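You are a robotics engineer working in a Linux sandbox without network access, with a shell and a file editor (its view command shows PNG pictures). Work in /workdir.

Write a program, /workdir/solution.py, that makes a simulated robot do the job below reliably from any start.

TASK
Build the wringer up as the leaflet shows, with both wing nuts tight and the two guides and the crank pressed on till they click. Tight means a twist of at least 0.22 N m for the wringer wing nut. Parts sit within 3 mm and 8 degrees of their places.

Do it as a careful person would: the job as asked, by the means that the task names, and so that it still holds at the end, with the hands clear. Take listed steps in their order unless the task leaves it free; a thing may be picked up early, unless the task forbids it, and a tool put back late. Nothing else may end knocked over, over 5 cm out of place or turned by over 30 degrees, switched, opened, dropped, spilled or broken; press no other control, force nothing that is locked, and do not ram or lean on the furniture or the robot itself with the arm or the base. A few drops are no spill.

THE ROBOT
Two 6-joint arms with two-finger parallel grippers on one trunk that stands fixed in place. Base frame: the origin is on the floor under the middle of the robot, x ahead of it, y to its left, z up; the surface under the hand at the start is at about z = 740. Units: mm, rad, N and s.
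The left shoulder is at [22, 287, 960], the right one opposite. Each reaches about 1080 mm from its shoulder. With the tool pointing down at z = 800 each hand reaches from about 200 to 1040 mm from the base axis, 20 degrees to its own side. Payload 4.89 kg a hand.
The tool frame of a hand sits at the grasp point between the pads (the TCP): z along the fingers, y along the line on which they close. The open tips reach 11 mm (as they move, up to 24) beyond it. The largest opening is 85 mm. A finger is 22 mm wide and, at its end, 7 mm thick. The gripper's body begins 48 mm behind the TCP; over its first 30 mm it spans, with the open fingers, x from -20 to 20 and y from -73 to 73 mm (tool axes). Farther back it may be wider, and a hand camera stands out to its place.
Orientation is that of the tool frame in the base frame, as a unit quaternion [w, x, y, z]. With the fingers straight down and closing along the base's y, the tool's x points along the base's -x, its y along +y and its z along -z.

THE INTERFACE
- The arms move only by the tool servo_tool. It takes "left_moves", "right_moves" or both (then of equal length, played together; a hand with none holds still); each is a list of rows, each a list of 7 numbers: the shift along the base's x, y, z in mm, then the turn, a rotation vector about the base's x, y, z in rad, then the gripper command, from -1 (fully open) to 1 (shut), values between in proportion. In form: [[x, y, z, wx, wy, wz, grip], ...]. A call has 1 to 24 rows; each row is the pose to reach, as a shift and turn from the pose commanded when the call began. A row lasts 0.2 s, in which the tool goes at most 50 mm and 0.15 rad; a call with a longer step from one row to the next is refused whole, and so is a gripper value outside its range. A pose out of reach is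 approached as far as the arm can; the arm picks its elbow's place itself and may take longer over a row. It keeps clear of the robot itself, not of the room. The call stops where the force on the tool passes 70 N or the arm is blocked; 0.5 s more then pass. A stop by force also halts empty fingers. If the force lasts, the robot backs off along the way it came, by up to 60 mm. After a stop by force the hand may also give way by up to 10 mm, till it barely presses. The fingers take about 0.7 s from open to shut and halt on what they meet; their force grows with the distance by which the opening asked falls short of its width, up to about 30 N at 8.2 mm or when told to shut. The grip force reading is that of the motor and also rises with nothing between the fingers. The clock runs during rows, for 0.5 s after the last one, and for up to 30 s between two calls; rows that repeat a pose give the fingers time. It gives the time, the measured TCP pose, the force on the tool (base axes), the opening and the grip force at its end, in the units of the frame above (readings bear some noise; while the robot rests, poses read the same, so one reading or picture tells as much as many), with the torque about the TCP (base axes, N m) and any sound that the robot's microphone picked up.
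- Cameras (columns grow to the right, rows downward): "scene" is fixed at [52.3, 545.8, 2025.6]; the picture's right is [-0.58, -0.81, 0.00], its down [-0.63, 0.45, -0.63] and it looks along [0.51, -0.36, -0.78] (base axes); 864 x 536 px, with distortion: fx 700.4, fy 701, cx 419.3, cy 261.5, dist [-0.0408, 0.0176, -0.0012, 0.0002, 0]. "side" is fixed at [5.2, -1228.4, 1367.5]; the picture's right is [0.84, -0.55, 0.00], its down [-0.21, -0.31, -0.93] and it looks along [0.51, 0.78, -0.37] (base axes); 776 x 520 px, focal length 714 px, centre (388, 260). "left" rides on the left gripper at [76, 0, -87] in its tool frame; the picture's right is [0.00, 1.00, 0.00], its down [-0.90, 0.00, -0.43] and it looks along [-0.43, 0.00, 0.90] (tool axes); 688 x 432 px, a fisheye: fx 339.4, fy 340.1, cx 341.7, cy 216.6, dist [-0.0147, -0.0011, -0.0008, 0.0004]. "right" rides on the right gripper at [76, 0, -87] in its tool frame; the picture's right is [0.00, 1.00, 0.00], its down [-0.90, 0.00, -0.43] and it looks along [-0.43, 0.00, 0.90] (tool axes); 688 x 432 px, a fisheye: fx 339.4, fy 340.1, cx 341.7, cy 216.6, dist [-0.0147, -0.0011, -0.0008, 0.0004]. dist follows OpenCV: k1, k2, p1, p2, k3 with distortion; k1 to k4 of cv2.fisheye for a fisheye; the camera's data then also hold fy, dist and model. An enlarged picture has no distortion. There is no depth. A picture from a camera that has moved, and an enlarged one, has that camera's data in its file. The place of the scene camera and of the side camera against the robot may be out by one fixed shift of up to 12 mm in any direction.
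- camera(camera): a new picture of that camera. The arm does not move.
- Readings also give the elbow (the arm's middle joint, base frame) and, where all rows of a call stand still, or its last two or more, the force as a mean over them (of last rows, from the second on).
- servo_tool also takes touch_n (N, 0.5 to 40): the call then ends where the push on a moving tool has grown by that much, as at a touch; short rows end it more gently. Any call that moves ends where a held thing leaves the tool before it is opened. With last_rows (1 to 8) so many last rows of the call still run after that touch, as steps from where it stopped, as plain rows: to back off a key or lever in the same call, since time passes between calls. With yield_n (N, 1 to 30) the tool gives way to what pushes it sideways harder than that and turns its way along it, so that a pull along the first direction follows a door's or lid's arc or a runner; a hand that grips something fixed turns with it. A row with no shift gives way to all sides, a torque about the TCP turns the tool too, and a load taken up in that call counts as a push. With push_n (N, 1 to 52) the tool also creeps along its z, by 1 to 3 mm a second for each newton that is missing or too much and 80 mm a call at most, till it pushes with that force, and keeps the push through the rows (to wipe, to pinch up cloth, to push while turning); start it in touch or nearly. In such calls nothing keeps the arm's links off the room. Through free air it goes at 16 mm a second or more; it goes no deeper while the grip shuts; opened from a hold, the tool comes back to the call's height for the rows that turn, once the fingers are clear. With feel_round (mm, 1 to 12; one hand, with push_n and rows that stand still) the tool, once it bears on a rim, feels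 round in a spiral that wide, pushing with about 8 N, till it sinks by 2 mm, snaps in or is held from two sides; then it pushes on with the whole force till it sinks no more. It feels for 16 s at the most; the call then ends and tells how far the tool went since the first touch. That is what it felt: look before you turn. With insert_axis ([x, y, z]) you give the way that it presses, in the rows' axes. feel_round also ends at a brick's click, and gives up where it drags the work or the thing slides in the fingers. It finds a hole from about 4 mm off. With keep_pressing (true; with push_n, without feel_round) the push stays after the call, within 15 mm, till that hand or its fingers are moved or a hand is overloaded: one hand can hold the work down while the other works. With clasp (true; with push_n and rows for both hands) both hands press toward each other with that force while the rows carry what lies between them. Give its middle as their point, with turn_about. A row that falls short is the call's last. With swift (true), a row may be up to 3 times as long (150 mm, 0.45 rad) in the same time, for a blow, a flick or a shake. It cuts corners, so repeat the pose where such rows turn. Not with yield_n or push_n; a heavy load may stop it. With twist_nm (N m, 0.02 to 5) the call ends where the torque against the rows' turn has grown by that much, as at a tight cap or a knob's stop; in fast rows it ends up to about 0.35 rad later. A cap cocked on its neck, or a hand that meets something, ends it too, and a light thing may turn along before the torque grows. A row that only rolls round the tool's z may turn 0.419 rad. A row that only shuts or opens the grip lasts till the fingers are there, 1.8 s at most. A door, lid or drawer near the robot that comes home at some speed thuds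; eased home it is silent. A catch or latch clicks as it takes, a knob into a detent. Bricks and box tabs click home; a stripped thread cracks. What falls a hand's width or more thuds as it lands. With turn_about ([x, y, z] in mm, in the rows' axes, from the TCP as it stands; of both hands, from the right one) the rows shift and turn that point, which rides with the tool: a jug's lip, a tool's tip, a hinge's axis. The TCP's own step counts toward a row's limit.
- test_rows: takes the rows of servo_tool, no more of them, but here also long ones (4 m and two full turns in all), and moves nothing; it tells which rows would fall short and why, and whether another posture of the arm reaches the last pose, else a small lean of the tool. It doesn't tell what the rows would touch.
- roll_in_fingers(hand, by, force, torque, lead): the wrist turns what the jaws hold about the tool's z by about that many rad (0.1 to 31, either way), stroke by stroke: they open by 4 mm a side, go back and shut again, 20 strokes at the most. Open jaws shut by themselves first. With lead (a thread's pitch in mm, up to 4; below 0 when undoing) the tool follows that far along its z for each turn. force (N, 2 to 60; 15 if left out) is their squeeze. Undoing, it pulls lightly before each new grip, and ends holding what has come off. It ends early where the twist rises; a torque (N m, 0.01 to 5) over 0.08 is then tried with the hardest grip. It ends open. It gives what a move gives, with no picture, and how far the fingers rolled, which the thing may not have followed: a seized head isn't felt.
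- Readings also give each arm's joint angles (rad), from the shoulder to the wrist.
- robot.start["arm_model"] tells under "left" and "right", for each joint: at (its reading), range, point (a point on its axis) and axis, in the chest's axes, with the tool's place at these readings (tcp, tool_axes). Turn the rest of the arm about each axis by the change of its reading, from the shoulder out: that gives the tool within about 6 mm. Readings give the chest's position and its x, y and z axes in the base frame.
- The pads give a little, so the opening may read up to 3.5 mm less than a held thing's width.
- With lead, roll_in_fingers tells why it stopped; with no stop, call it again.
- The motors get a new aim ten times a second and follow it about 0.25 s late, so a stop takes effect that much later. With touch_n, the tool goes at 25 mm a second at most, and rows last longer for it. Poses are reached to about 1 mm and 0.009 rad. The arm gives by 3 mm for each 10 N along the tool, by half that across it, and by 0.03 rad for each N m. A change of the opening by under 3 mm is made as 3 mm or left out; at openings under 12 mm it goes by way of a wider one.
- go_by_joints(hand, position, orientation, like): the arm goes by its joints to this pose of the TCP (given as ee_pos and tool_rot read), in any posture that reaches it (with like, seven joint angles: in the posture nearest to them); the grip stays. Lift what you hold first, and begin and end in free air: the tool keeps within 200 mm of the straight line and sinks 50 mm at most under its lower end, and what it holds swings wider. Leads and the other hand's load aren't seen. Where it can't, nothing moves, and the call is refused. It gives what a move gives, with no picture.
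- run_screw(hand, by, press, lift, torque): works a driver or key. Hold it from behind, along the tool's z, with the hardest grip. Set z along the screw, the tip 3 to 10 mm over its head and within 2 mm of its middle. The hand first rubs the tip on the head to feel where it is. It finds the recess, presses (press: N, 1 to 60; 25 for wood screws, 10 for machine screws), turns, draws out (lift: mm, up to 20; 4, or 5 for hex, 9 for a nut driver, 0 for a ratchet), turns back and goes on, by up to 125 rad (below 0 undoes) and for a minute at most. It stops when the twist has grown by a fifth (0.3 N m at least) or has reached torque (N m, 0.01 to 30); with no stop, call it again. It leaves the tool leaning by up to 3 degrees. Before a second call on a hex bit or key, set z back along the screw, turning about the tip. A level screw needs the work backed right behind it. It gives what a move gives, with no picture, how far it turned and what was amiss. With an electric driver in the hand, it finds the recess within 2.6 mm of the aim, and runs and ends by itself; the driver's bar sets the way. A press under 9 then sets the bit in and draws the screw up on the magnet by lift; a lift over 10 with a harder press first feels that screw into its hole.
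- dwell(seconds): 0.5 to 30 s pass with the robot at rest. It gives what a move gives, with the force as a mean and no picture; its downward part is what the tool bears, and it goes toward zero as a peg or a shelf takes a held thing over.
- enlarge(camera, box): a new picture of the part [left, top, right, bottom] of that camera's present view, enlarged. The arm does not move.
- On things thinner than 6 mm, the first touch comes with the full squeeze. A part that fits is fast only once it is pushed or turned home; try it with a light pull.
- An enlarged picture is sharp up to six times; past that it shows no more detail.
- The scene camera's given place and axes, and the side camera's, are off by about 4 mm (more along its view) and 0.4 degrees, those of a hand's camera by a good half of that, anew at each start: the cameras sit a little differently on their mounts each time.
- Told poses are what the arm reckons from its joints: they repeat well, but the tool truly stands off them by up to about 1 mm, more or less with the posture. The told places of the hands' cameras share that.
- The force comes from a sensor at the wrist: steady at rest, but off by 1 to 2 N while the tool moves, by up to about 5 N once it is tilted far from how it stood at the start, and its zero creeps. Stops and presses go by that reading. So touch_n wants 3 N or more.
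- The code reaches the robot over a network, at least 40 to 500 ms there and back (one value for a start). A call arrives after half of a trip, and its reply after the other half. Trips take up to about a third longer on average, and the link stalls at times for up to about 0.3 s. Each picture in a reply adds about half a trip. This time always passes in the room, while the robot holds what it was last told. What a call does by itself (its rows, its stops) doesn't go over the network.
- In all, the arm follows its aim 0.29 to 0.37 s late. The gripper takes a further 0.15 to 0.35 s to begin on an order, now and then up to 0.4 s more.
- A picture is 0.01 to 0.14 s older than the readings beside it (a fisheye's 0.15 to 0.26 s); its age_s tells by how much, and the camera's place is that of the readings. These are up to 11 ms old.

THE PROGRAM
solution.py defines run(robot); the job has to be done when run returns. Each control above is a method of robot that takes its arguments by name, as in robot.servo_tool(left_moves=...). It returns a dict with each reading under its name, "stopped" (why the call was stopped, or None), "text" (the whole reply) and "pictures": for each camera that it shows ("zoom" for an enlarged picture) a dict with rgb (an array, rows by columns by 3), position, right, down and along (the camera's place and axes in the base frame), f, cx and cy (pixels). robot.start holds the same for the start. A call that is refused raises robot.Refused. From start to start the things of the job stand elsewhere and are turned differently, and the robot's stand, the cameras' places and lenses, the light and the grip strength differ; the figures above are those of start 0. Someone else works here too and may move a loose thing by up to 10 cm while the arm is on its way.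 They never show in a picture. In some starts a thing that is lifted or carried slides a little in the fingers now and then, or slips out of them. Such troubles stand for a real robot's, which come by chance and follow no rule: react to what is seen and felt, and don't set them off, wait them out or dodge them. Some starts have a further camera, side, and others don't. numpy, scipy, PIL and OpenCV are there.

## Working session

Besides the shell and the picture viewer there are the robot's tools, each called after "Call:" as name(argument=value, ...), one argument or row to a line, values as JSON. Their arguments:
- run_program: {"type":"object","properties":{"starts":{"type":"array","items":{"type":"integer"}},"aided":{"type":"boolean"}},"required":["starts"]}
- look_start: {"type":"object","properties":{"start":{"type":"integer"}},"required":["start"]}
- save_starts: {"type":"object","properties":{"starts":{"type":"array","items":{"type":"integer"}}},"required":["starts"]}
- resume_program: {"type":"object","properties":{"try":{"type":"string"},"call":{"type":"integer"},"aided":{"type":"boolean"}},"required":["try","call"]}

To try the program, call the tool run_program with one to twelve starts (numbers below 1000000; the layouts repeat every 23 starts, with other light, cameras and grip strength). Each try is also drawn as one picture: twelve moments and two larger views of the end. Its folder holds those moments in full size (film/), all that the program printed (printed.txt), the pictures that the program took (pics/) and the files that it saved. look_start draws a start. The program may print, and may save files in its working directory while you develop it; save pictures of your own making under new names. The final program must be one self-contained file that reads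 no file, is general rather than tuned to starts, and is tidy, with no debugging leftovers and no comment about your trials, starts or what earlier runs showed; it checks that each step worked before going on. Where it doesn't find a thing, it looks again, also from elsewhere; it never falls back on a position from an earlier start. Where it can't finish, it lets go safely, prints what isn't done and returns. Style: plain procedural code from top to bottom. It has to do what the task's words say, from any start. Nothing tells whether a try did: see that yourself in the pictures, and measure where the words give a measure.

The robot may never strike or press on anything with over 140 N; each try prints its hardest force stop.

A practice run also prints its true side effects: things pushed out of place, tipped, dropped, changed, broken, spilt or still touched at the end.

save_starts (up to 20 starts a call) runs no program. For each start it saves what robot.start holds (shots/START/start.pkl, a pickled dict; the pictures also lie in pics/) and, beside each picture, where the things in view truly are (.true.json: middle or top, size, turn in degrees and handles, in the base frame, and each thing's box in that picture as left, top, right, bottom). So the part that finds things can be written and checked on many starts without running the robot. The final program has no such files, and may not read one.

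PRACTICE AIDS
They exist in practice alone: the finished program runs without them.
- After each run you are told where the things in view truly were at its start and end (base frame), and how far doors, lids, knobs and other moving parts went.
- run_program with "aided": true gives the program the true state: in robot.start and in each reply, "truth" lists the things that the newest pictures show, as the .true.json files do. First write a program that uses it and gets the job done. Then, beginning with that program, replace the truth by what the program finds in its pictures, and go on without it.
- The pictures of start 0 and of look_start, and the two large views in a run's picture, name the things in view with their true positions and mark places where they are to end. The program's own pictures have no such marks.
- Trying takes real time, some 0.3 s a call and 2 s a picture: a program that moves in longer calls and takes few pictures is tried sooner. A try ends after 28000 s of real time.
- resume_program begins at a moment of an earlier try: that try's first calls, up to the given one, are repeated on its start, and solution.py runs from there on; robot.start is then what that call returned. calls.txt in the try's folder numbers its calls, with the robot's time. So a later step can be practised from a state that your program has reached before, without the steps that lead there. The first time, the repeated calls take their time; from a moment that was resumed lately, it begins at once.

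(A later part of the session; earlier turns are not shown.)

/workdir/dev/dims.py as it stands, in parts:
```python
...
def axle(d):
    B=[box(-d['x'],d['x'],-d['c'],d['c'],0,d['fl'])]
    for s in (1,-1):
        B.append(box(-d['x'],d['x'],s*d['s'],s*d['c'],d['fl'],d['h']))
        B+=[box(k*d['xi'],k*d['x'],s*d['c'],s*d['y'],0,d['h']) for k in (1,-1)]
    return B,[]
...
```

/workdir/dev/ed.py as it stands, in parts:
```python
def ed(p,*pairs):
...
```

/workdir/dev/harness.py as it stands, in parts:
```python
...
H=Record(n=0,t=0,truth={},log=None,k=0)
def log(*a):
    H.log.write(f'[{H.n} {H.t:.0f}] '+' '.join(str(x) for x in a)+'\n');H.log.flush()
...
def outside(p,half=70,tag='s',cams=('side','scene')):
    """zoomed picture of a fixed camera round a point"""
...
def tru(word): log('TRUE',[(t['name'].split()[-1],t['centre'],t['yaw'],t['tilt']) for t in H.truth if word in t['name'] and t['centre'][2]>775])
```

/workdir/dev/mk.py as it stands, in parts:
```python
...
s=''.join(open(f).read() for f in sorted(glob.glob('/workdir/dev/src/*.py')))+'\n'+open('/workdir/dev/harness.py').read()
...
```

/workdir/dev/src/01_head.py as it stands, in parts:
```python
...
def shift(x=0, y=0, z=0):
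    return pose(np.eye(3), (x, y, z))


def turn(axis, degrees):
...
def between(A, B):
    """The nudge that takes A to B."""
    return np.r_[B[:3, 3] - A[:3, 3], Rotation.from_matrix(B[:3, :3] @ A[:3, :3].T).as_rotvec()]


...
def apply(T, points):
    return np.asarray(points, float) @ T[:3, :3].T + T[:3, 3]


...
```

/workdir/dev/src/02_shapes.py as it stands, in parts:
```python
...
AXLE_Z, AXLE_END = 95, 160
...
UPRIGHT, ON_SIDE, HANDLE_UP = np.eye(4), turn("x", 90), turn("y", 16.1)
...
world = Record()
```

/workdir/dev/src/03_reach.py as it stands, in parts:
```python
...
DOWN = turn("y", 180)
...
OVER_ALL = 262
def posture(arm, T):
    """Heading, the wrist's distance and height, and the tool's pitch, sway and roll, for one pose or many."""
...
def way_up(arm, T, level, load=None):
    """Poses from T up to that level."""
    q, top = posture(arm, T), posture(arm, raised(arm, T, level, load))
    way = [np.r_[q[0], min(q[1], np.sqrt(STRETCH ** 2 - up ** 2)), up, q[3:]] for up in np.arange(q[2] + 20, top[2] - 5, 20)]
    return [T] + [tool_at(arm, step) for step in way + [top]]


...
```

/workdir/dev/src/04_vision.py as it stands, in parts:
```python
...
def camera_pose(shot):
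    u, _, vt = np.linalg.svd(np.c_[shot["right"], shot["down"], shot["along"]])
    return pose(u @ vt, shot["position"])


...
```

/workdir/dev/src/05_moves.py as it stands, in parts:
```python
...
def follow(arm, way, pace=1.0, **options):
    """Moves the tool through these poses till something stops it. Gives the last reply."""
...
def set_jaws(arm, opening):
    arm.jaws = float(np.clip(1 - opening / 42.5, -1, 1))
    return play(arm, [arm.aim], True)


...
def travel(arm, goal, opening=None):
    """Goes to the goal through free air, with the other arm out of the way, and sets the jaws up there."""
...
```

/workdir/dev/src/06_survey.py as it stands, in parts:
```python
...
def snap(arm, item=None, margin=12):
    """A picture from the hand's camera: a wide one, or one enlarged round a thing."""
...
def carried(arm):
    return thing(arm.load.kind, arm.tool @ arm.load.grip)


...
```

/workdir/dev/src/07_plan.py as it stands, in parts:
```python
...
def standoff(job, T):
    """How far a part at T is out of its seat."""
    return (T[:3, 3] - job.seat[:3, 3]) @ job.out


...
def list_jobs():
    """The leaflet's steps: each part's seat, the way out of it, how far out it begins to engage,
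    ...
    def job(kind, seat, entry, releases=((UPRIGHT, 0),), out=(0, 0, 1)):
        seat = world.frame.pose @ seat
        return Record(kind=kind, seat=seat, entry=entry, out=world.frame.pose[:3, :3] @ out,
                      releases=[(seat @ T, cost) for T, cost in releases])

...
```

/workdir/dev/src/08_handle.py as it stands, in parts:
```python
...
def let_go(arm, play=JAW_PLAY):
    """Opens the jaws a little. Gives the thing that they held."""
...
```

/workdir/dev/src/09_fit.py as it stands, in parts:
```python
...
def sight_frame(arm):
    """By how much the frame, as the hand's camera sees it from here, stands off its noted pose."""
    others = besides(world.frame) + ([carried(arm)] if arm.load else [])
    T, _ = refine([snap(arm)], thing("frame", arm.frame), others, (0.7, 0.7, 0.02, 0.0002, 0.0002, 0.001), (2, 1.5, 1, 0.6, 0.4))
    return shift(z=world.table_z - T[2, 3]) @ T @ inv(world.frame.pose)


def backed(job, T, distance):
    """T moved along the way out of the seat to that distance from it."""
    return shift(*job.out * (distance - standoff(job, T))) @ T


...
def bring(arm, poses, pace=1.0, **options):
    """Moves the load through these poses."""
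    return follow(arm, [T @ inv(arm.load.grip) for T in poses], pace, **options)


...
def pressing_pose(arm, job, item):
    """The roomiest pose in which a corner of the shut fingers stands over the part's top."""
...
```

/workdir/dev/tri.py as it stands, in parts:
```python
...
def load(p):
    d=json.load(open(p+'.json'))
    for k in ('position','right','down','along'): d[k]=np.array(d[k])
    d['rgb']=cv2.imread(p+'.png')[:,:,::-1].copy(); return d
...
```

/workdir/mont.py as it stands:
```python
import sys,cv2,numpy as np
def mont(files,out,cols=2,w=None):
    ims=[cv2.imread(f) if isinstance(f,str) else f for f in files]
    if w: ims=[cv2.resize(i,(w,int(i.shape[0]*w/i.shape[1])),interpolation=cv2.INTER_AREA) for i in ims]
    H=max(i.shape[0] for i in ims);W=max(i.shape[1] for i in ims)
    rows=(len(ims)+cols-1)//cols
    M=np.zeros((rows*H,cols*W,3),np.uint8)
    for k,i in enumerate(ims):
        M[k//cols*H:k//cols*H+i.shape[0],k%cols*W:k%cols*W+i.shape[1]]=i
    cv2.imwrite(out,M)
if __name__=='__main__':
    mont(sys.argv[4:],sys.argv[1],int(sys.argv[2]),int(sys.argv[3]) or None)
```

```bash
cd /workdir/dev; cat src/08_handle.py src/09_fit.py src/10_run.py harness.py mk.py e9.py
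```

```text
# ---------------------------------------------------------------- picking up and putting down

def apart(kind, A, B):
    """How far the corners of a part at A lie from those at B, at the most."""
    return norm(apply(A, SHAPES[kind].corners) - apply(B, SHAPES[kind].corners), axis=1).max()


def measure(arm, item):
    """Measures a loose thing anew, and forgets it if it is no longer there."""
    pic = snap(arm, item, 20)
    T, agree = refine([pic], item, besides(item), ON_TABLE, (6, 4, 3, 2, 1.2, 0.7, 0.5))
    if agree + colour_match(pic, thing(item.kind, T), besides(item))[1] < 1.15:
        score, found = recognise(pic, [item.kind], pixels(pic, middle(item)), 25, besides(item))
        if score < 0.5:
            forget(item)
            raise Setback(f"the {item.kind} is not where it was")
        T = found.pose
    if len(SYMMETRIES[item.kind]) > 2:
        T = T @ turn("z", np.degrees(between(UPRIGHT, inv(T) @ item.pose)[5]))
    item.pose = T


def edge_field(pic):
    """The direction of the edges at each pixel near the fingers, whichever side of them is the lighter."""
    per_mm = pic.f / 115
    smooth = cv2.GaussianBlur(pic.lab, (0, 0), 0.2 * per_mm)
    gx, gy = (cv2.Sobel(smooth, -1, *order) * per_mm / 8 for order in ((1, 0), (0, 1)))
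    energy = (gx * gx + gy * gy).sum(2) + 1e-6
    scale = np.sqrt(energy * (cv2.GaussianBlur(energy, (0, 0), 1.5 * per_mm) + 4))
    field = np.dstack([(gx * gx - gy * gy).sum(2) / scale, 2 * (gx * gy).sum(2) / scale]).astype(np.float32)
    return field - cv2.GaussianBlur(field, (0, 0), 1.5 * per_mm)


def looks(pic, field, marks):
    """How the picture looks at these points, which are given in the camera's axes."""
    return unit(cv2.remap(field, project(pic, marks).astype(np.float32), None, cv2.INTER_LINEAR).ravel())


def take_over(arm, item, step):
    """Makes a part that the jaws have just shut on the arm's load, and notes how it looks in them."""
    forget(item)
    level = turn("z", np.degrees(np.arctan2(-arm.tool[0, 1], arm.tool[1, 1])))
    held = thing(item.kind, arm.tool @ inv(step.hold.tool))
    held.pose = shift(*across(middle(item) - middle(held), arm.tool[:3, 1])) @ held.pose
    pic = snap(arm, held)
    held.pose, _ = refine([pic], held, world.things, (3, 1, 0.02, 0.01, 0.0003, 0.02), (3, 2, 1, 0.6, 0.4), level)
    points = apply(held.pose, SHAPES[item.kind].points)
    points = apply(inv(pic.eye), points[in_view(pic, points, [held] + hand_things(pic.tool, pic.opening))])
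    marks = points[:, None] + [(x, y, 0) for x, y in product(np.linspace(-1, 1, 7), repeat=2)]
    arm.load = Record(kind=item.kind, grip=inv(arm.tool) @ held.pose, width=step.hold.width, marks=marks,
                      look=looks(pic, edge_field(pic), marks), source=shift(z=2.5) @ item.pose @ step.symmetry)


def measure_load(arm):
    """Measures how far the load has slid down in the fingers."""
    load, pic = arm.load, snap(arm, carried(arm))
    field, up = edge_field(pic), pic.eye[2, :3]
    score, sunk = max((load.look @ looks(pic, field, load.marks - d * up), d) for d in np.arange(-3, 16, 0.25))
    if score < 0.2:
        raise Setback(f"the {load.kind} does not lie in the fingers as it should")
    if abs(sunk) > 0.6:
        load.grip, load.marks = shift(*-sunk * arm.tool[2, :3]) @ load.grip, load.marks - sunk * up
    return score


def check_room(arm, tool, width, item=None):
    """Looks whether the hand still has room at that pose."""
    look_around(arm)
    others = [other for other in world.things if other is not item]
    if item and len(others) == len(world.things):
        raise Setback(f"the {item.kind} is not where it was")
    if room_along(arm, [tool], width + JAW_PLAY, others, arm.load) < 0:
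        raise Setback("something lies in the way")


def pick(item, step):
    arm, hold, planned = step.arm, step.hold, item.pose
    travel(arm, raised(arm, planned @ step.symmetry @ hold.tool, 105), hold.width + JAW_PLAY)
    check_room(arm, planned @ step.symmetry @ hold.tool, hold.width, item)
    for short in (4, 0):
        measure(arm, item)
        if apart(item.kind, planned, item.pose) > 7:
            raise Setback(f"the {item.kind} lies otherwise than planned for")
        grasp = shift(z=short) @ item.pose @ step.symmetry @ hold.tool
        follow(arm, way_up(arm, grasp, 105)[::-1] if short else [grasp], touch_n=5)
        if norm(between(arm.tool, grasp)[:3]) > 3:
            raise Setback(f"the fingers met something on the way to the {item.kind}")
    set_jaws(arm, 0)
    if not -5 < arm.opening - hold.width < 2.5:
        set_jaws(arm, hold.width + JAW_PLAY)
        raise Setback(f"the fingers did not get the {item.kind}")
    take_over(arm, item, step)
    if stopped := follow(arm, way_up(arm, arm.tool, 60, arm.load)[1:], 0.4)["stopped"]:
        raise Setback(stopped)


def let_go(arm, play=JAW_PLAY):
    """Opens the jaws a little. Gives the thing that they held."""
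    item = carried(arm)
    set_jaws(arm, arm.load.width + play)
    world.things.append(item)
    arm.load = None
    return item


def put(arm, goal):
    """Sets the load down on the table, and sees how it came to lie."""
    travel(arm, raised(arm, goal @ inv(arm.load.grip), 20, arm.load))
    measure_load(arm)
    check_room(arm, goal @ inv(arm.load.grip), arm.load.width)
    follow(arm, [shift(z=-6) @ goal @ inv(arm.load.grip)], 0.05, touch_n=3)
    item = let_go(arm)
    item.pose = shift(z=-2.5) @ goal
    follow(arm, way_up(arm, arm.tool, 105)[1:], 0.5)
    measure(arm, item)


# ---------------------------------------------------------------- fitting

PITCH, TIGHT = 1, 0.35
TOPS = {"guide": 32.8, "crank": 26}


def sight_frame(arm):
    """By how much the frame, as the hand's camera sees it from here, stands off its noted pose."""
    others = besides(world.frame) + ([carried(arm)] if arm.load else [])
    T, _ = refine([snap(arm)], thing("frame", arm.frame), others, (0.7, 0.7, 0.02, 0.0002, 0.0002, 0.001), (2, 1.5, 1, 0.6, 0.4))
    return shift(z=world.table_z - T[2, 3]) @ T @ inv(world.frame.pose)


def backed(job, T, distance):
    """T moved along the way out of the seat to that distance from it."""
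    return shift(*job.out * (distance - standoff(job, T))) @ T


def offer(arm, job, goal):
    """Brings the load before its seat and looks at both. Gives the goal as seen from there."""
    travel(arm, backed(job, goal, clear_of(job)) @ inv(arm.load.grip))
    measure_load(arm)
    return sight_frame(arm) @ goal


def aims(job, goal):
    """The goal, and then goals a little to each side of it."""
    u = unit(across(np.array([1.0, 0, 0]), job.out))
    return [goal] + [shift(*radius * (np.cos(angle) * u + np.sin(angle) * np.cross(job.out, u))) @ goal
                     for radius in (0.9, 1.8) for angle in np.arange(0, 6.2, 0.95 / radius)]


def bring(arm, poses, pace=1.0, **options):
    """Moves the load through these poses."""
    return follow(arm, [T @ inv(arm.load.grip) for T in poses], pace, **options)


def slide_in(arm, job, goal):
    """Slides the load to the goal. On a rim it tries a little to each side; where it rubs, it gives way."""
    for aim in aims(job, offer(arm, job, goal)):
        bring(arm, [backed(job, aim, job.entry + 3)], 0.5)
        free = arm.force
        for _ in range(3):
            bring(arm, [shift(*job.out * -4) @ aim], touch_n=6)
            distance = standoff(job, carried(arm).pose)
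            if distance < standoff(job, goal) + 2:
                return
            if distance > job.entry - 3:
                break
            aim = shift(*across(arm.force - free, job.out) / 5) @ aim
    raise Setback(f"the {job.kind} does not go in")


def withdraw(arm, job):
    follow(arm, [shift(*job.out * clear_of(job)) @ arm.aim], 0.4)


def lay_in(arm, job, goal):
    slide_in(arm, job, goal)
    item = let_go(arm, 6)
    item.pose, item.fitted = job.seat, True
    withdraw(arm, job)
    return item


def start_thread(arm, job, goal):
    """Sets the nut on its stud and turns it under a light push, till it stays on against a pull."""
    for aim in aims(job, offer(arm, job, goal)):
        bring(arm, [backed(job, aim, job.entry + 3)] * 3)
        free = arm.force
        bring(arm, [backed(job, aim, job.entry - 7)], 0.03, touch_n=4)
        height = standoff(job, carried(arm).pose)
        for start in (0, 60):
            bring(arm, [backed(job, aim, height - 2) @ turn("z", -start - a) for a in range(0, 61, 6)], bearing=True)
            height = standoff(job, carried(arm).pose)
        bring(arm, [backed(job, aim, height + 3) @ turn("z", -120)] * 3, bearing=True)
        if (free - arm.force) @ job.out > 3:
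            bring(arm, [backed(job, aim, height) @ turn("z", -120)], bearing=True)
            return
    raise Setback("the wing nut does not take its thread")


def screw_on(arm, job, goal):
    start_thread(arm, job, goal)
    item = let_go(arm)
    item.pose, item.fitted = job.seat, True
    for _ in range(6):
        reply = note(world.robot.roll_in_fingers(hand=arm.name, by=31, lead=PITCH, torque=TIGHT))
        arm.aim, arm.jaws = arm.tool, 1 - arm.opening / 42.5
        if "torque asked for" in reply["text"]:
            break
    item.pose = job.seat @ turn("z", np.degrees(np.arctan2(*(inv(job.seat) @ arm.tool)[1::-1, 1])))
    follow(arm, way_up(arm, arm.tool, OVER_ALL)[1:], 0.4)


def pressing_pose(arm, job, item):
    """The roomiest pose in which a corner of the shut fingers stands over the part's top."""
    def cost(T):
        way = [shift(*job.out * -d) @ T for d in (12, 5)] + way_up(arm, T, OVER_ALL)
        return (strain(arm, T) + 1.5 * T[:3, 2] @ job.out + tightness(room_along(arm, way, 0, besides(item)), 2)
                + tightness(3 * room_along(arm, way[1:], 0, [item]), 2))

    poses = [job.seat @ shift(z=TOPS[job.kind] + 15) @ turn("z", heading) @ turn("y", -tilt) @ shift(7.5, 0, -5)
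             @ turn("z", flip) @ DOWN @ shift(z=-tip(0))
             for heading, tilt, flip in product(range(0, 360, 30), (15, 22, 30, 38, 45), (0, 180))]
    return min((T for T in poses if strain(arm, T) < np.inf), key=cost)


def press_on(arm, job, goal):
    """Sets the part on its pin, and presses it harder and harder till it clicks."""
    world.clicked = False
    start = pressing_pose(arm, job, lay_in(arm, job, goal))
    if not world.clicked:
        travel(arm, start, 0)
        free = arm.force
        follow(arm, [shift(*job.out * -15) @ start], 0.04, touch_n=4)
        while not world.clicked and (arm.force - free) @ job.out < 55 and remoteness(arm.aim, start) < 60:
            follow(arm, [shift(*job.out * -1.5) @ arm.aim], bearing=True)
        follow(arm, [start], 0.2)
    follow(arm, way_up(arm, arm.tool, OVER_ALL), 0.6)


# ---------------------------------------------------------------- the job

FITTERS = {"wing nut": screw_on, "guide": press_on, "crank": press_on}


def begin(robot):
    world.robot, world.things, world.surveyed = robot, [], False
    world.table_z, world.table = 740, np.array([[500, -1400], [1150, 1400]])
    world.arms = [Record(name=name, side=side, jaws=-1.0, load=None, parked=False, table_tint=None, camera_error=np.eye(4),
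                         base=np.add(robot.start["chest position"], robot.start["arm_model"][name]["point"][0]))
                  for name, side in (("left", 1), ("right", -1))]
    note(robot.start)
    for arm in world.arms:
        shot = robot.start["pictures"][arm.name]
        arm.aim = arm.tool
        arm.mount = inv(arm.tool) @ camera_pose(shot)
        arm.lens = Record(f=shot["f"], centre=np.array([shot["cx"], shot["cy"]]), size=np.array(shot["rgb"].shape[1::-1]))


def do(job):
    for _ in range(8):
        try:
            for arm in world.arms:
                if arm.load:
                    return False
            if missing():
                search()
            steps = [(item, step) for item in loose(job.kind) if (step := plan(item, job, besides(item)))]
            if not steps:
                return False
            item, step = min(steps, key=lambda entry: entry[1].cost)
            pick(item, step)
            if step.last:
                FITTERS.get(job.kind, lay_in)(step.arm, job, step.goal)
                return True
            put(step.arm, step.goal)
        except Setback as setback:
            print(setback)
# ================= development harness
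import pickle,json,time,traceback,base64,zlib
np.set_printoptions(precision=2,suppress=True,linewidth=220)
H=Record(n=0,t=0,truth={},log=None,k=0)
def log(*a):
    H.log.write(f'[{H.n} {H.t:.0f}] '+' '.join(str(x) for x in a)+'\n');H.log.flush()
class Spy:
    def __init__(s,r): s.r=r;s.start=r.start;s.Refused=r.Refused
    def __getattr__(s,name):
        def f(**k):
            r=getattr(s.r,name)(**k);H.n+=1;H.t=r.get('time_s',H.t)
            if 'truth' in r and name!='servo_tool': H.truth=r['truth']
            extra=[l for l in r['text'].split('\n') if not l.startswith(('left_','right_','time_s','chest','truth')) and l.strip() and 'joints allow' not in l and 'hardest press' not in l and name not in('enlarge','camera')]
            o={a:b for a,b in k.items() if not a.endswith('moves') and a not in('box','camera')}
            if extra or o:
                h='left' if 'left_moves' in k or k.get('hand')=='left' else 'right'
                log('  ',name[:5],o,r.get(h+'_ee_pos'),'F',r.get(h+'_ft_force'),'M',r.get(h+'_ft_torque'),'w',r.get(h+'_opening'),' | '.join(extra).replace("the force on the tool changed by as much as was asked; the commanded pose now lies on the row's line, as far along as the tool got",'TOUCH')[:300])
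            return r
        return f
def mm(v): return np.round(v*np.array([1,1,1,57.3,57.3,57.3]),2)
def draw(pic,items,others,name):
    im=pic.rgb[:,:,::-1].copy()
    for it in items:
        P,uv,n,c=outline(pic,it.kind,inv(pic.eye)@it.pose,[o for o in others if o is not it]+hand_things(pic.tool,pic.opening))
        if len(P)<3: continue
        o,w=find_edges(pic,uv,n,c,np.full(len(P),4.))
        for a,b in zip(uv,w): cv2.circle(im,(int(a[0]*8),int(a[1]*8)),10,(255,255,0) if b>.2 else (0,0,255),-1,cv2.LINE_AA,3)
    cv2.putText(im,f'{H.n} {name}',(5,28),0,.9,(255,255,255),2);cv2.imwrite(f'v{H.n:04d}_{name.split()[0]}.jpg',im)
def wrap(name):
    def deco(g):
        f=globals()[name];globals()[name]=lambda *a,**k:g(f,*a,**k)
    return deco
def true_err(it):
    c=[np.array(t['centre']) for t in H.truth if it.kind.split()[-1] in t['name'] and it.kind.split()[0] in t['name']]
    return (middle(it)-min(c,key=lambda p:norm(p-middle(it)))).round(1) if c else None
@wrap('picture')
def _(f,arm,shot):
    p=f(arm,shot);p.rgb=shot['rgb'];H.pic=p
    cv2.imwrite(f'r{H.n:04d}.png',shot['rgb'][:,:,::-1])
    pickle.dump((dict(shot,rgb=None),arm,world.things),open(f'r{H.n:04d}.pkl','wb'));return p
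@wrap('refine')
def _(f,*a,**k):
    r=f(*a,**k);H.agree=round(r[1],2);return r
@wrap('recognise')
def _(f,pic,kinds,*a):
    s,it=f(pic,kinds,*a);log('recognise',kinds,round(s,2),it and (it.kind,middle(it).round(),true_err(it)));return s,it
@wrap('calibrate')
def _(f,*a):
    r=f(*a);log('cal',mm(between(np.eye(4),r[0])),r[1][:3,3],round(r[2],2),world.table.ravel());return r
@wrap('look_around')
def _(f,arm,*a):
    m=missing();f(arm,*a)
    if m or missing(): log('missing',missing())
@wrap('measure')
def _(f,arm,it):
    T=it.pose
    try: f(arm,it)
    finally: log('measure',it.kind,H.agree,np.round(colour_match(H.pic,it,besides(it)),2),mm(between(T,it.pose)),'true',true_err(it));draw(H.pic,[it],world.things,'m '+it.kind)
@wrap('measure_load')
def _(f,arm,*a):
    T=arm.load.grip@shift(*SHAPES[arm.load.kind].middle)
    H.agree=0
    try: H.agree=round(f(arm,*a),2)
    finally:
        if arm.load: it=carried(arm);log('load',it.kind,H.agree,np.round(colour_match(H.pic,it,world.things),2),mm(between(T,arm.load.grip@shift(*SHAPES[it.kind].middle))),'w',arm.opening,'F',arm.force,'true',true_err(it));draw(H.pic,[it],world.things,'l '+it.kind)
@wrap('sight_frame')
def _(f,arm):
    E=f(arm);F=E@world.frame.pose;p=arm.tool[:3,3];log('frame',H.agree,(apply(F@inv(arm.frame),p)-p).round(2),mm(between(arm.frame,F))[3:]);draw(H.pic,[thing('frame',F)],besides(world.frame)+([carried(arm)] if arm.load else []),'f');return E
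@wrap('pick')
def _(f,it,s):
    log('PICK',it.kind,middle(it).round(),s.arm.name,round(s.cost,1),[posture(world.arms[c[0]],T)[3:].round().tolist() for c,T in zip(s.chain,s.tools)]);f(it,s)
@wrap('let_go')
def _(f,arm,*a):
    it=f(arm,*a);M=inv(arm.frame)@it.pose;log('let go',it.kind,M[:3,3],'tilt',np.degrees(M[:2,2]).round(1));return it
@wrap('take_over')
def _(f,arm,it,s):
    f(arm,it,s);it=carried(arm);M=shift(*SHAPES[it.kind].middle);log('take',H.agree,mm(between(inv(s.hold.tool)@M,arm.load.grip@M)),'w',arm.opening,'true',true_err(it));draw(H.pic,[it],world.things,'t '+it.kind)
_print=print
def print(*a): log('PRINT',*a);_print(H.n,*a)
def save_state(k):
    world.calls=H.n
    pickle.dump({a:b for a,b in vars(world).items() if a!='robot'},open(f'state{k}.pkl','wb'));log('STATE',k,'call',H.n)
def dev_run(robot,jobs,state=None,after=None):
    H.log=open('log.txt','w');robot=Spy(robot);t0=time.time()
    try:
        if state: vars(world).update(pickle.loads(zlib.decompress(base64.b64decode(state))));world.robot=robot;note(robot.start);H.n=getattr(world,'calls',263);[setattr(a,'aim',a.tool) for a in world.arms if not hasattr(a,'aim')]
        else: begin(robot);survey()
        for k in jobs:
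            save_state(k);job=list_jobs()[k];log('=====',k,job.kind)
            if not do(job): print('FAILED',k,job.kind);break
        save_state(99)
        if after: after()
    except Exception as e: print([(f.name,f.lineno) for f in traceback.extract_tb(e.__traceback__) if f.name not in('_','<lambda>')],repr(e))
    print('real',round(time.time()-t0))
def outside(p,half=70,tag='s',cams=('side','scene')):
    """zoomed picture of a fixed camera round a point"""
    for c in cams:
        try:
            if not hasattr(H,c): setattr(H,c,world.robot.camera(camera=c)['pictures'][c])
        except Exception: continue
        s=getattr(H,c);q=apply(inv(camera_pose(s)),p);uv=q[:2]/q[2]*s['f']+[s['cx'],s['cy']];h=half*s['f']/q[2]
        r=world.robot.enlarge(camera=c,box=[int(uv[0]-1.5*h),int(uv[1]-h),int(uv[0]+1.5*h),int(uv[1]+h)])
        cv2.imwrite(f'v{H.n:04d}_{tag}.jpg',r['pictures']['zoom']['rgb'][:,:,::-1]);return
def tru(word): log('TRUE',[(t['name'].split()[-1],t['centre'],t['yaw'],t['tilt']) for t in H.truth if word in t['name'] and t['centre'][2]>775])
#!/usr/bin/env python3
# mk.py JOBS [state.pkl|-] [extra.py]
import sys,glob,base64,zlib
s=''.join(open(f).read() for f in sorted(glob.glob('/workdir/dev/src/*.py')))+'\n'+open('/workdir/dev/harness.py').read()
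st=base64.b64encode(zlib.compress(open(sys.argv[2],'rb').read())) if len(sys.argv)>2 and sys.argv[2]!='-' else None
s+='\nafter=None\n'+(open(sys.argv[3]).read() if len(sys.argv)>3 else '')
s+=f'\ndef run(robot): dev_run(robot,{sys.argv[1]},{st!r},after)\n'
compile(s,'s','exec');open('/workdir/solution.py','w').write(s)
@wrap('follow')
def _(f,arm,way,*a,**k):
    r=f(arm,way,*a,**k)
    if k.get('bearing') and arm.opening<2: H.o.append(f'{norm(arm.force):.0f}')
    return r
def guide_test(arm,job,goal):
    H.o=[];press_on(arm,job,goal);log('forces',*H.o,world.clicked);outside(job.seat[:3,3],60);tru(job.kind)
@wrap('slide_in')
def _(f,arm,job,goal):
    if job.kind!='crank': return f(arm,job,goal)
    p=job.seat[:3,3]+job.out*20
    for aim in aims(job,offer(arm,job,goal)):
        bring(arm,[backed(job,aim,job.entry+5)]*3);free=arm.force
        bring(arm,[backed(job,aim,-9)],.04,touch_n=10);d=standoff(job,carried(arm).pose);log('touch at',round(d,1));outside(p,50);tru('crank')
        if d<job.entry-4: break
    for k in range(20):
        follow(arm,[shift(*job.out*-1.5)@arm.aim],bearing=True);H.o.append(f'{standoff(job,carried(arm).pose):.1f}:{(arm.force-free)@job.out:.0f}')
        if (arm.force-free)@job.out>14: break
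    outside(p,50);tru('crank');follow(arm,[arm.tool],bearing=True)
@wrap('withdraw')
def _(f,arm,job):
    f(arm,job)
    if job.kind=='crank': outside(job.seat[:3,3],60);tru('crank');world.robot.dwell(seconds=20);outside(job.seat[:3,3],60);tru('crank')
FITTERS['guide']=FITTERS['crank']=guide_test
def after():
    arm=world.arms[1];S=[]
    for roll in (-34,56,146):
        travel(arm,shift(600,-400,1080)@turn('z',-34)@turn('x',-17)@turn('z',roll+34)@DOWN,30)
        s=H.side;q=apply(inv(camera_pose(s)),apply(arm.tool,(0,0,-80)));uv=q[:2]/q[2]*s['f']+[s['cx'],s['cy']];h=115*s['f']/q[2]
        S.append((world.robot.enlarge(camera='side',box=[int(uv[0]-1.5*h),int(uv[1]-h),int(uv[0]+1.5*h),int(uv[1]+h)])['pictures']['zoom'],arm.tool))
    pickle.dump(S,open('hand.pkl','wb'))
```

```bash
cd /workdir; cat dev/lg.sh dev/tl.py dev/ed.py dev/p3.py; ls runs/021_start52 | tr '\n' ' ' | cut -c1-900; echo; sed -n '275,296p' runs/021_start52/calls.txt | cut -c1-150; tail -22 runs/021_start52/log.txt | cut -c1-230
```

```text
#!/bin/bash
# lg.sh RUN[_START] [from-pattern] [width]: compact log
r=${1%%_*}; s=${1#*_}; [ "$s" = "$1" ] && s='*'
sed -n "/${2:-STATE}/,\$p" /workdir/runs/$(printf %03d $r)_start$s/log.txt | grep -v -e "touch_n': 5" -e STATE | sed -e 's/stopped in row \([0-9]*\) ([a-z]* hand)://' -e "s/servo {'touch_n': \([0-9.]*\)}/t\1/" -e 's/, / /g' -e 's/  */ /g' -e 's/\[ /[/g' -e 's/ \]/]/g' -e 's/array//g' -e 's/^\[\([0-9]*\) [0-9]*\]/\1/' -e "s/{'hand.*torque': [0-9.]*}//" | cut -c1-${3:-200}
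import sys,json,glob,os
sys.path.insert(0,'/workdir')
from mont import mont
exec(''.join(open(f).read() for f in sorted(glob.glob('/workdir/dev/src/*.py'))))
np.set_printoptions(precision=2,suppress=True,linewidth=200)
KIND={'drip trough':'trough','forked axle block':'axle block','cream driven roller':'cream roller','red top roller':'red roller','pale pressure block':'pressure block','steel coil spring':'spring','green top yoke':'yoke','beech feed board':'feed board','wringer wing nut':'wing nut','black cloth guide':'guide','wringer crank':'crank'}
def true_pose(t):
    k=KIND[t['name']];T=shift(*t['centre'])@turn('z',t['yaw'])
    if k=='wing nut': T=T@turn('x',90)
    if k=='guide': T=T@turn('y',94)
    if k=='crank': T=T@turn('x',86)
    if 'roller' in k: T=shift(*t['centre'])@turn('x',90)
    return k,T@shift(*-SHAPES[k].middle)
def raw(p):
    d=json.load(open(p+'.json'))
    for k in ('position','right','down','along'): d[k]=np.array(d[k])
    d['rgb']=cv2.imread(p+'.png')[:,:,::-1].copy(); return d
def fake_arm(name): return Record(name=name,table_tint=None,camera_error=np.eye(4))
def loadpic(p,arm):
    d=raw(p);q=d[arm.name+'_tool_rot'];arm.tool=pose(Rotation.from_quat(q[1:]+q[:1]).as_matrix(),d[arm.name+'_ee_pos']);arm.opening=d[arm.name+'_opening']
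    pic=picture(arm,d);pic.rgb=d['rgb'];return pic
def overlay(pic,items,others=[],text=''):
    im=pic.rgb[:,:,::-1].copy()
    for it in items:
        P,uv,n,c=outline(pic,it.kind,inv(pic.eye)@it.pose,others+(hand_things(pic.tool,pic.opening) if it.kind!='pad' else []))
        if len(P)<3: continue
        o,w=find_edges(pic,uv,n,c,np.full(len(P),4.))
        for a,b in zip(uv,w): cv2.circle(im,(int(a[0]*8),int(a[1]*8)),10,(255,255,0) if b>.2 else (0,0,255),-1,cv2.LINE_AA,3)
    cv2.putText(im,text,(5,30),0,1,(255,255,255),2);return im
def classes(pic):
    cols=np.array([(150,200,200),(0,160,0),(0,128,255),(40,60,140),(0,0,0),(0,255,255),(255,150,0),(0,0,255),(255,255,255),(255,0,255)],np.uint8)
    return cols[np.argmax([likeness(pic.tint,c)*(.9 if c in(STEEL,CREAM) else 1) for c in range(9)]+[np.full(pic.tint.shape[:2],.3)],0)]
def layout(i):
    seen={}
    for f in glob.glob(f'/workdir/shots/{i}/pics/*.true.json'):
        d=json.load(open(f)); d=d if isinstance(d,list) else d.get('things',d)
        for t in d: seen[(t['name'],tuple(t['centre']))]=t
    return list(seen.values())
import pickle
def rundir(run): return glob.glob(f'/workdir/runs/{run:03d}_*')[0] if isinstance(run,int) else f'/workdir/runs/{run[0]:03d}_start{run[1]}'
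def rec(run,n):
    """a recorded picture of a run: pic, arm; sets world.things"""
    d=rundir(run)
    st=sorted(glob.glob(d+'/state*.pkl'))
    if st: vars(world).update(pickle.load(open(st[0],'rb')))
    else: world.table_z=740;world.table=np.array([[500,-1400],[1150,1400]])
    shot,arm,world.things=pickle.load(open(f'{d}/r{n:04d}.pkl','rb'))
    shot['rgb']=cv2.imread(f'{d}/r{n:04d}.png')[:,:,::-1].copy()
    if world.things: world.frame=world.things[0]
    pic=picture(arm,shot);pic.rgb=shot['rgb'];return pic,arm
def recs(run): return [int(f[-8:-4]) for f in sorted(glob.glob(rundir(run)+'/r[0-9]*.pkl'))]
def mm(v): return np.round(v*np.array([1,1,1,57.3,57.3,57.3]),2)
def ed(p,*pairs):
    p=p if '/' in p else __import__('glob').glob(f'/workdir/dev/src/{p}*')[0];s=open(p).read()
    for a,b in zip(pairs[::2],pairs[1::2]):
        if isinstance(a,tuple):
            i=s.index(a[0]);j=s.index(a[1],i+1) if a[1] else len(s);s=s[:i]+b+s[j:]
        else:
            assert a in s,a; s=s.replace(a,b)
    open(p,'w').write(s)
from tl import *
import time
vars(world).update(pickle.load(open(sys.argv[1],'rb')))
for k in map(int,sys.argv[2:]):
  job=list_jobs()[k]
  for it in loose(job.kind):
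    t=time.time();s=plan(it,job,besides(it))
    print(middle(it).round(),round(time.time()-t),s and (s.arm.name,round(s.cost,1),[posture(world.arms[c[0]],T)[3:].round().tolist() for c,T in zip(s.chain,s.tools)],s.hold.tool[:3,3],mm(between(job.seat,s.goal))))
calls.txt film film.png log.txt pics printed.txt r0003.pkl r0003.png r0005.pkl r0005.png r0007.pkl r0007.png r0011.pkl r0011.png r0013.pkl r0013.png r0015.pkl r0015.png r0018.pkl r0018.png r0020.pkl r0020.png r0022.pkl r0022.png r0024.pkl r0024.png r0026.pkl r0026.png r0031.pkl r0031.png r0033.pkl r0033.png r0035.pkl r0035.png r0037.pkl r0037.png r0039.pkl r0039.png r0042.pkl r0042.png r0043.pkl r0043.png r0044.pkl r0044.png r0045.pkl r0045.png r0046.pkl r0046.png r0047.pkl r0047.png r0048.pkl r0048.png r0049.pkl r0049.png r0050.pkl r0050.png r0051.pkl r0051.png r0052.pkl r0052.png r0053.pkl r0053.png r0054.pkl r0054.png r0055.pkl r0055.png r0056.pkl r0056.png r0057.pkl r0057.png r0058.pkl r0058.png r0059.pkl r0059.png r0060.pkl r0060.png r0062.pkl r0062.png r0063.pkl r0063.png r0064.pkl r0064.png r0065.pkl r0065.png r0066.pkl r0066.png r0067.pkl r0067.png r0071.pkl r0071.png r0072.pkl r

275 498.4 s servo_tool
276 503.5 s servo_tool
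277 508.7 s servo_tool
278 511.1 s servo_tool
279 511.1 s enlarge
280 511.4 s enlarge
281 512.9 s servo_tool
282 516.5 s servo_tool
283 516.6 s enlarge
284 517.6 s servo_tool
285 518.6 s servo_tool
286 519.5 s servo_tool
287 520.5 s servo_tool
288 521.5 s servo_tool
289 521.5 s enlarge
290 522.5 s servo_tool
291 524.4 s servo_tool
292 525.6 s servo_tool
293 525.7 s enlarge
294 546.3 s dwell
295 546.4 s enlarge
296 547.6 s servo_tool
[264 476] PICK crank [672. -44. 773.] right 1.2 [[1.0, 20.0, 87.0], [-21.0, 51.0, -63.0]]
[268 483] measure crank 0.46 [1.   0.95] [-0.11 -0.49  0.    0.    0.    0.86] true [ 0.5  0.5 -0.4]
[269 488]    servo {'touch_n': 5} [678.1, -87.3, 777.2] F [-0.6, 0.4, 0.6] M [-0.09, -0.07, -0.04] w 33.6 
[270 488] measure crank 0.76 [1.  0.9] [ 0.13 -0.16  0.    0.    0.    0.  ] true [ 0.6  0.3 -0.4]
[271 489]    servo {'touch_n': 5} [678.2, -87.3, 773.3] F [-0.6, 0.3, 0.1] M [-0.06, -0.08, -0.01] w 33.6 
[273 491] take 0.72 [-0.3   0.27 -0.05  0.14 -0.    0.03] w 24.0 true [ 0.4  0.9 -0.4]
[279 511] load crank 0.81 [0.81 0.92] [0. 0. 0. 0. 0. 0.] w 24.0 F [-1.3  0.   0.1] true [ 1.3 -0.6 -1.7]
[280 511] frame 0.69 [ 0.91 -0.18 -0.04] [ 0.   -0.   -0.01]
[282 516]    servo {'touch_n': 10} [850.9, -324.5, 844.1] F [-1.9, -1.6, -0.7] M [-0.18, -0.11, -0.21] w 24.0 stopped in row 15 (right hand): TOUCH
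[282 516] touch at 4.4
[283 516] TRUE [('crank', [851.0, -335.0, 802.0], 13.0, 90)]
[289 522] TRUE [('crank', [851.0, -335.0, 802.0], -1.0, 90)]
[291 524] let go crank [   0.69 -146.5    94.21] tilt [ -0.1 -57.3]
[293 526] TRUE [('crank', [851.0, -331.0, 792.0], 90.0, 107)]
[294 546]    dwell {'seconds': 20} [850.6, -351.8, 844.2] F [-0.9, 0.2, 0.8] M [-0.1, -0.02, -0.09] w 30.4 
[295 546] TRUE [('crank', [851.0, -331.0, 792.0], 90.0, 107)]
[298 551]    servo {} [851.4, -354.8, 836.8] F [-2.3, -2.1, -1.2] M [0.0, -0.09, -0.25] w 0.0 stopped in row 6 (right hand): the held thing left the tool; the commanded pose is now the measured one
[298 551] PRINT stopped in row 6 (right hand): the held thing left the tool; the commanded pose is now the measured one
[298 551] PRINT FAILED 15 crank
[298 551] STATE 99 call 298
[301 559] PRINT [('dev_run', 1467), ('after', 1511), ('f', 1386), ('call', 68), ('_answer', 54)] Refused('-9 is not a number from 0 to 520')
[301 559] PRINT real 599
```

```bash
cd /workdir/dev; cat > mkstate.py <<'EOF'
#!/usr/bin/env python3
# mkstate.py RUNDIR CALL -> /tmp/state.pkl (world as of the last picture at or before that call)
import sys,glob,pickle
d,n=sys.argv[1],int(sys.argv[2])
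S=max((s for s in (pickle.load(open(f,'rb')) for f in glob.glob(d+'/state*.pkl')) if s['calls']<=n),key=lambda s:s['calls'])
for f in sorted(glob.glob(d+'/r[0-9]*.pkl')):
    k=int(f[-8:-4])
    if S['calls']<k<=n:
        _,arm,S['things']=pickle.load(open(f,'rb'));S['frame']=S['things'][0]
        for a in S['arms']: a.parked=True
        S['arms'][arm.name=='right']=arm
S['calls']=n
pickle.dump(S,open('/tmp/state.pkl','wb'))
EOF
chmod +x mkstate.py; ./mkstate.py ../runs/021_start52 280
python3 - <<'EOF'
from ed import ed
ed('07','shift(0, 18 - AXLE_END, AXLE_Z) @ ON_SIDE @ turn("z", -90), 18,','shift(0, 14 - AXLE_END, AXLE_Z) @ ON_SIDE @ turn("z", -90), 14,')
EOF
cat > e10.py <<'EOF'
def after():
    arm=world.arms[1];job=list_jobs()[15];p=job.seat[:3,3]+job.out*20;world.clicked=False
    aim=sight_frame(arm)@job.seat;outside(p,50);tru('crank');tru('cream')
    bring(arm,[backed(job,aim,job.entry+5)]*3);free=arm.force
    bring(arm,[backed(job,aim,-9)],.04,touch_n=10);d=standoff(job,carried(arm).pose);log('touch at',round(d,1));outside(p,50);tru('crank');tru('cream')
    o=[]
    for k in range(30):
        follow(arm,[shift(*job.out*-1.)@arm.aim],bearing=True);o.append(f'{standoff(job,carried(arm).pose):.1f}:{(arm.force-free)@job.out:.0f}')
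        if (arm.force-free)@job.out>50 or standoff(job,carried(arm).pose)<d-5 or world.clicked: break
    log(*o);outside(p,50);tru('crank');tru('cream');snap(arm,carried(arm))
EOF
./mk.py '[]' /tmp/state.pkl e10.py
```

```text
(no output)
```

Call:
resume_program(
  try="021_start52",
  call=280,
  aided=true,
)

```text
start 52: the program ran to its end; ended at 530 s after 21 calls; force stops 0; side effects: wringer crank is still touched; picture: runs/022_start52/film.png
truly, at the start (base frame, mm): drip trough middle [680.0, -243.0, 752.0], turned 77.0 degrees; forked axle block middle [777.0, -521.0, 768.0], turned -89.0 degrees; forked axle block middle [968.0, -372.0, 768.0], turned 151.0 degrees; cream driven roller middle [658.0, 166.0, 766.0], turned 180.0 degrees; red top roller middle [732.0, 180.0, 766.0], turned 0.0 degrees; pale pressure block middle [775.0, -677.0, 760.0], turned -87.0 degrees; pale pressure block middle [637.0, -436.0, 760.0], turned -150.0 degrees; steel coil spring middle [965.0, -441.0, 756.0], turned -156.0 degrees; steel coil spring middle [650.0, -377.0, 756.0], turned -159.0 degrees; green top yoke middle [836.0, 155.0, 746.0], turned -93.0 degrees; beech feed board middle [939.0, 178.0, 746.0], turned 104.0 degrees; wringer wing nut middle [700.0, -619.0, 748.0], turned -132.0 degrees; wringer wing nut middle [864.0, -563.0, 748.0], turned 25.0 degrees; black cloth guide middle [698.0, -421.0, 751.0], turned -29.0 degrees; black cloth guide middle [935.0, -497.0, 751.0], turned -149.0 degrees; wringer crank middle [858.0, -402.0, 753.0], turned 16.0 degrees
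truly, at the end (base frame, mm): drip trough middle [680.0, -243.0, 752.0], turned 77.0 degrees; forked axle block middle [850.0, -30.0, 850.0], turned -90.0 degrees; forked axle block middle [850.0, -269.0, 850.0], turned 90.0 degrees; cream driven roller middle [851.0, -162.0, 835.0], turned -180.0 degrees; red top roller middle [732.0, 180.0, 766.0], turned 0.0 degrees; pale pressure block middle [775.0, -677.0, 760.0], turned -87.0 degrees; pale pressure block middle [637.0, -436.0, 760.0], turned -150.0 degrees; steel coil spring middle [965.0, -441.0, 756.0], turned -156.0 degrees; steel coil spring middle [650.0, -377.0, 756.0], turned -159.0 degrees; green top yoke middle [836.0, 155.0, 746.0], turned -93.0 degrees; beech feed board middle [794.0, -151.0, 844.0], turned 90.0 degrees; wringer wing nut middle [700.0, -619.0, 748.0], turned -132.0 degrees; wringer wing nut middle [864.0, -563.0, 748.0], turned 25.0 degrees; black cloth guide middle [698.0, -421.0, 751.0], turned -29.0 degrees; black cloth guide middle [794.0, -65.0, 867.0], turned 99.0 degrees; wringer crank middle [851.0, -335.0, 802.0], turned 1.0 degrees
301 real 22
```

```bash
cd /workdir; cut -c1-330 runs/022_start52/log.txt; ls runs/022_start52/*.jpg runs/022_start52/r*.png
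```

```text
[280 0] STATE 99 call 280
[281 0] frame 0.72 [ 0.87 -0.42 -0.04] [ 0. -0. -0.]
[283 0] TRUE [('crank', [849.0, -359.0, 804.0], -66.0, 89)]
[283 0] TRUE [('roller', [851.0, -164.0, 835.0], 180.0, 90)]
[285 517]    servo {'touch_n': 10} [851.1, -324.4, 844.2] F [-2.1, -1.5, -0.4] M [-0.13, -0.11, -0.23] w 24.0 stopped in row 15 (right hand): TOUCH
[285 517] touch at 0.3
[286 517] TRUE [('crank', [851.0, -335.0, 802.0], 9.0, 90)]
[286 517] TRUE [('roller', [851.0, -162.0, 835.0], 180.0, 90)]
[299 530] 0.3:3 0.2:6 0.2:8 0.2:10 0.2:12 0.1:14 0.1:16 -0.1:18 -0.4:18 -1.6:19 -3.0:19 -3.3:19 -4.7:19
[300 530] TRUE [('crank', [851.0, -335.0, 802.0], 1.0, 90)]
[300 530] TRUE [('roller', [851.0, -162.0, 835.0], -180.0, 90)]
[301 530] PRINT real 22
runs/022_start52/r0281.png
runs/022_start52/r0301.png
runs/022_start52/v0281_f.jpg
runs/022_start52/v0283_s.jpg
runs/022_start52/v0286_s.jpg
runs/022_start52/v0300_s.jpg
```

```bash
cd /workdir/dev
cat > e11.py <<'EOF'
def after():
    arm=world.arms[1];job=list_jobs()[15];p=job.seat[:3,3]+job.out*20;world.clicked=False
    aim=sight_frame(arm)@job.seat
    bring(arm,[backed(job,aim,job.entry+5)]*3);free=arm.force
    bring(arm,[backed(job,aim,-9)],.04,touch_n=10);d=standoff(job,carried(arm).pose);log('touch at',round(d,1))
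    item=let_go(arm,6);seat=item.pose;outside(p,70);tru('crank')
    follow(arm,[shift(*job.out*45)@arm.aim],.4);outside(p,70);tru('crank')
    set_jaws(arm,0);snap(arm,item,20);outside(p,70);tru('crank')
    job.seat=seat;start=pressing_pose(arm,job,item);log('start',posture(arm,start),inv(seat)@start,posture(arm,arm.tool))
    low=shift(*job.out*5)@shift(z=-9)@start
    follow(arm,[low]*2,.4);free=arm.force
    follow(arm,[shift(*job.out*-20)@low],.04,touch_n=3);log('touch',between(start,arm.tool)[:3]);outside(p,50);tru('crank')
    for k in range(3):
        follow(arm,[shift(*job.out*-2.7)@shift(z=3.3)@arm.aim],.03,bearing=True);log('rub',between(start,arm.tool)[:3],arm.force-free);outside(p,50);tru('crank')
    o=[]
    for k in range(40):
        follow(arm,[shift(*job.out*-1.)@arm.aim],bearing=True);o.append(f'{between(start,arm.tool)[1]:.1f}:{(arm.force-free)@job.out:.0f}')
        if (arm.force-free)@job.out>58 or between(start,arm.tool)[1]>18 or world.clicked: break
    log(*o);outside(p,50);tru('crank');tru('cream')
    follow(arm,[start],.2);outside(p,70);tru('crank');tru('cream')
    follow(arm,way_up(arm,arm.tool,OVER_ALL));S=[]
    for roll in (-34,56,146):
        travel(arm,shift(700,-400,960)@turn('z',-34)@turn('x',-17)@turn('z',roll+34)@DOWN,30)
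        s=H.side;q=apply(inv(camera_pose(s)),apply(arm.tool,(0,0,-80)));uv=q[:2]/q[2]*s['f']+[s['cx'],s['cy']];h=115*s['f']/q[2]
        S.append((world.robot.enlarge(camera='side',box=[int(uv[0]-1.5*h),int(max(0,uv[1]-h)),int(uv[0]+1.5*h),int(uv[1]+h)])['pictures']['zoom'],arm.tool))
    pickle.dump(S,open('hand.pkl','wb'))
EOF
./mk.py '[]' /tmp/state.pkl e11.py
```

```text
(no output)
```

Call:
resume_program(
  try="021_start52",
  call=280,
  aided=true,
)

```text
start 52: the program ran to its end; ended at 561 s after 42 calls; force stops 0; side effects: none; picture: runs/023_start52/film.png
truly, at the start (base frame, mm): drip trough middle [680.0, -243.0, 752.0], turned 77.0 degrees; forked axle block middle [777.0, -521.0, 768.0], turned -89.0 degrees; forked axle block middle [968.0, -372.0, 768.0], turned 151.0 degrees; cream driven roller middle [658.0, 166.0, 766.0], turned 180.0 degrees; red top roller middle [732.0, 180.0, 766.0], turned 0.0 degrees; pale pressure block middle [775.0, -677.0, 760.0], turned -87.0 degrees; pale pressure block middle [637.0, -436.0, 760.0], turned -150.0 degrees; steel coil spring middle [965.0, -441.0, 756.0], turned -156.0 degrees; steel coil spring middle [650.0, -377.0, 756.0], turned -159.0 degrees; green top yoke middle [836.0, 155.0, 746.0], turned -93.0 degrees; beech feed board middle [939.0, 178.0, 746.0], turned 104.0 degrees; wringer wing nut middle [700.0, -619.0, 748.0], turned -132.0 degrees; wringer wing nut middle [864.0, -563.0, 748.0], turned 25.0 degrees; black cloth guide middle [698.0, -421.0, 751.0], turned -29.0 degrees; black cloth guide middle [935.0, -497.0, 751.0], turned -149.0 degrees; wringer crank middle [858.0, -402.0, 753.0], turned 16.0 degrees
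truly, at the end (base frame, mm): drip trough middle [680.0, -243.0, 752.0], turned 77.0 degrees; forked axle block middle [850.0, -30.0, 850.0], turned -90.0 degrees; forked axle block middle [850.0, -269.0, 850.0], turned 90.0 degrees; cream driven roller middle [851.0, -162.0, 835.0], turned 180.0 degrees; red top roller middle [732.0, 180.0, 766.0], turned 0.0 degrees; pale pressure block middle [775.0, -677.0, 760.0], turned -87.0 degrees; pale pressure block middle [637.0, -436.0, 760.0], turned -150.0 degrees; steel coil spring middle [965.0, -441.0, 756.0], turned -156.0 degrees; steel coil spring middle [650.0, -377.0, 756.0], turned -159.0 degrees; green top yoke middle [836.0, 155.0, 746.0], turned -93.0 degrees; beech feed board middle [794.0, -151.0, 844.0], turned 90.0 degrees; wringer wing nut middle [700.0, -619.0, 748.0], turned -132.0 degrees; wringer wing nut middle [864.0, -563.0, 748.0], turned 25.0 degrees; black cloth guide middle [698.0, -421.0, 751.0], turned -29.0 degrees; black cloth guide middle [794.0, -65.0, 867.0], turned 99.0 degrees; wringer crank middle [850.0, -334.0, 802.0], turned 171.0 degrees
322 real 45
```

```bash
cd /workdir; cut -c1-330 runs/023_start52/log.txt; ls runs/023_start52/*.jpg runs/023_start52/r*.png | xargs -n1 basename | tr '\n' ' '
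```

```text
[280 0] STATE 99 call 280
[281 0] frame 0.72 [ 0.73 -0.43 -0.04] [-0.   -0.   -0.01]
[283 517]    servo {'touch_n': 10} [850.8, -324.5, 844.1] F [-1.1, -1.8, -0.5] M [-0.11, -0.13, -0.22] w 24.0 stopped in row 15 (right hand): TOUCH
[283 517] touch at 0.4
[284 518] let go crank [   0.73 -146.56   94.43] tilt [  0.  -57.3]
[286 518] TRUE [('crank', [850.0, -331.0, 792.0], 89.0, 107)]
[288 520] TRUE [('crank', [850.0, -331.0, 792.0], 89.0, 107)]
[291 521] TRUE [('crank', [850.0, -331.0, 792.0], 89.0, 107)]
[291 521] start [-18.7  789.97  59.09 -49.57  47.75 -65.95] [[-0.75  0.5   0.43 -2.7 ]
 [ 0.43  0.87 -0.25  1.56]
 [-0.5   0.   -0.87 61.39]
 [ 0.    0.    0.    1.  ]] [-19.95 700.31  69.82 -24.52  49.46 -58.89]
[293 527]    servo {'touch_n': 3} [852.6, -353.8, 828.0] F [-1.4, -2.2, -0.3] M [0.08, -0.06, -0.23] w 0.0 stopped in row 8 (right hand): TOUCH
[293 527] touch [ 0.    3.93 -9.35]
[294 527] TRUE [('crank', [850.0, -331.0, 792.0], 89.0, 107)]
[295 528] rub [-0.4   5.03 -6.55] [-0.1 -4.7 -1.6]
[296 528] TRUE [('crank', [850.0, -333.0, 795.0], 89.0, 102)]
[297 530] rub [ 0.3   9.23 -2.75] [-0.5 -1.6 -0.9]
[298 530] TRUE [('crank', [850.0, -335.0, 801.0], 149.0, 90)]
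[299 532] rub [ 0.4   9.53 -0.05] [-1.1 -6.2 -3.9]
[300 532] TRUE [('crank', [851.0, -335.0, 802.0], -163.0, 90)]
[310 542]    servo {} [852.8, -347.0, 837.3] F [-2.0, -26.1, -5.4] M [-0.11, -0.08, -0.16] w 0.0 heard: snap
[310 542] 9.6:8 9.6:10 9.7:12 9.8:15 9.9:17 9.9:19 10.0:21 10.0:24 10.0:24 10.7:26
[311 542] TRUE [('crank', [851.0, -334.0, 802.0], -31.0, 90)]
[311 542] TRUE [('roller', [851.0, -162.0, 835.0], -180.0, 90)]
[313 543] TRUE [('crank', [850.0, -334.0, 802.0], 171.0, 90)]
[313 543] TRUE [('roller', [851.0, -162.0, 835.0], 180.0, 90)]
[322 560] PRINT real 45
r0281.png r0290.png v0281_f.jpg v0286_s.jpg v0288_s.jpg v0291_s.jpg v0294_s.jpg v0296_s.jpg v0298_s.jpg v0300_s.jpg v0311_s.jpg v0313_s.jpg 
```

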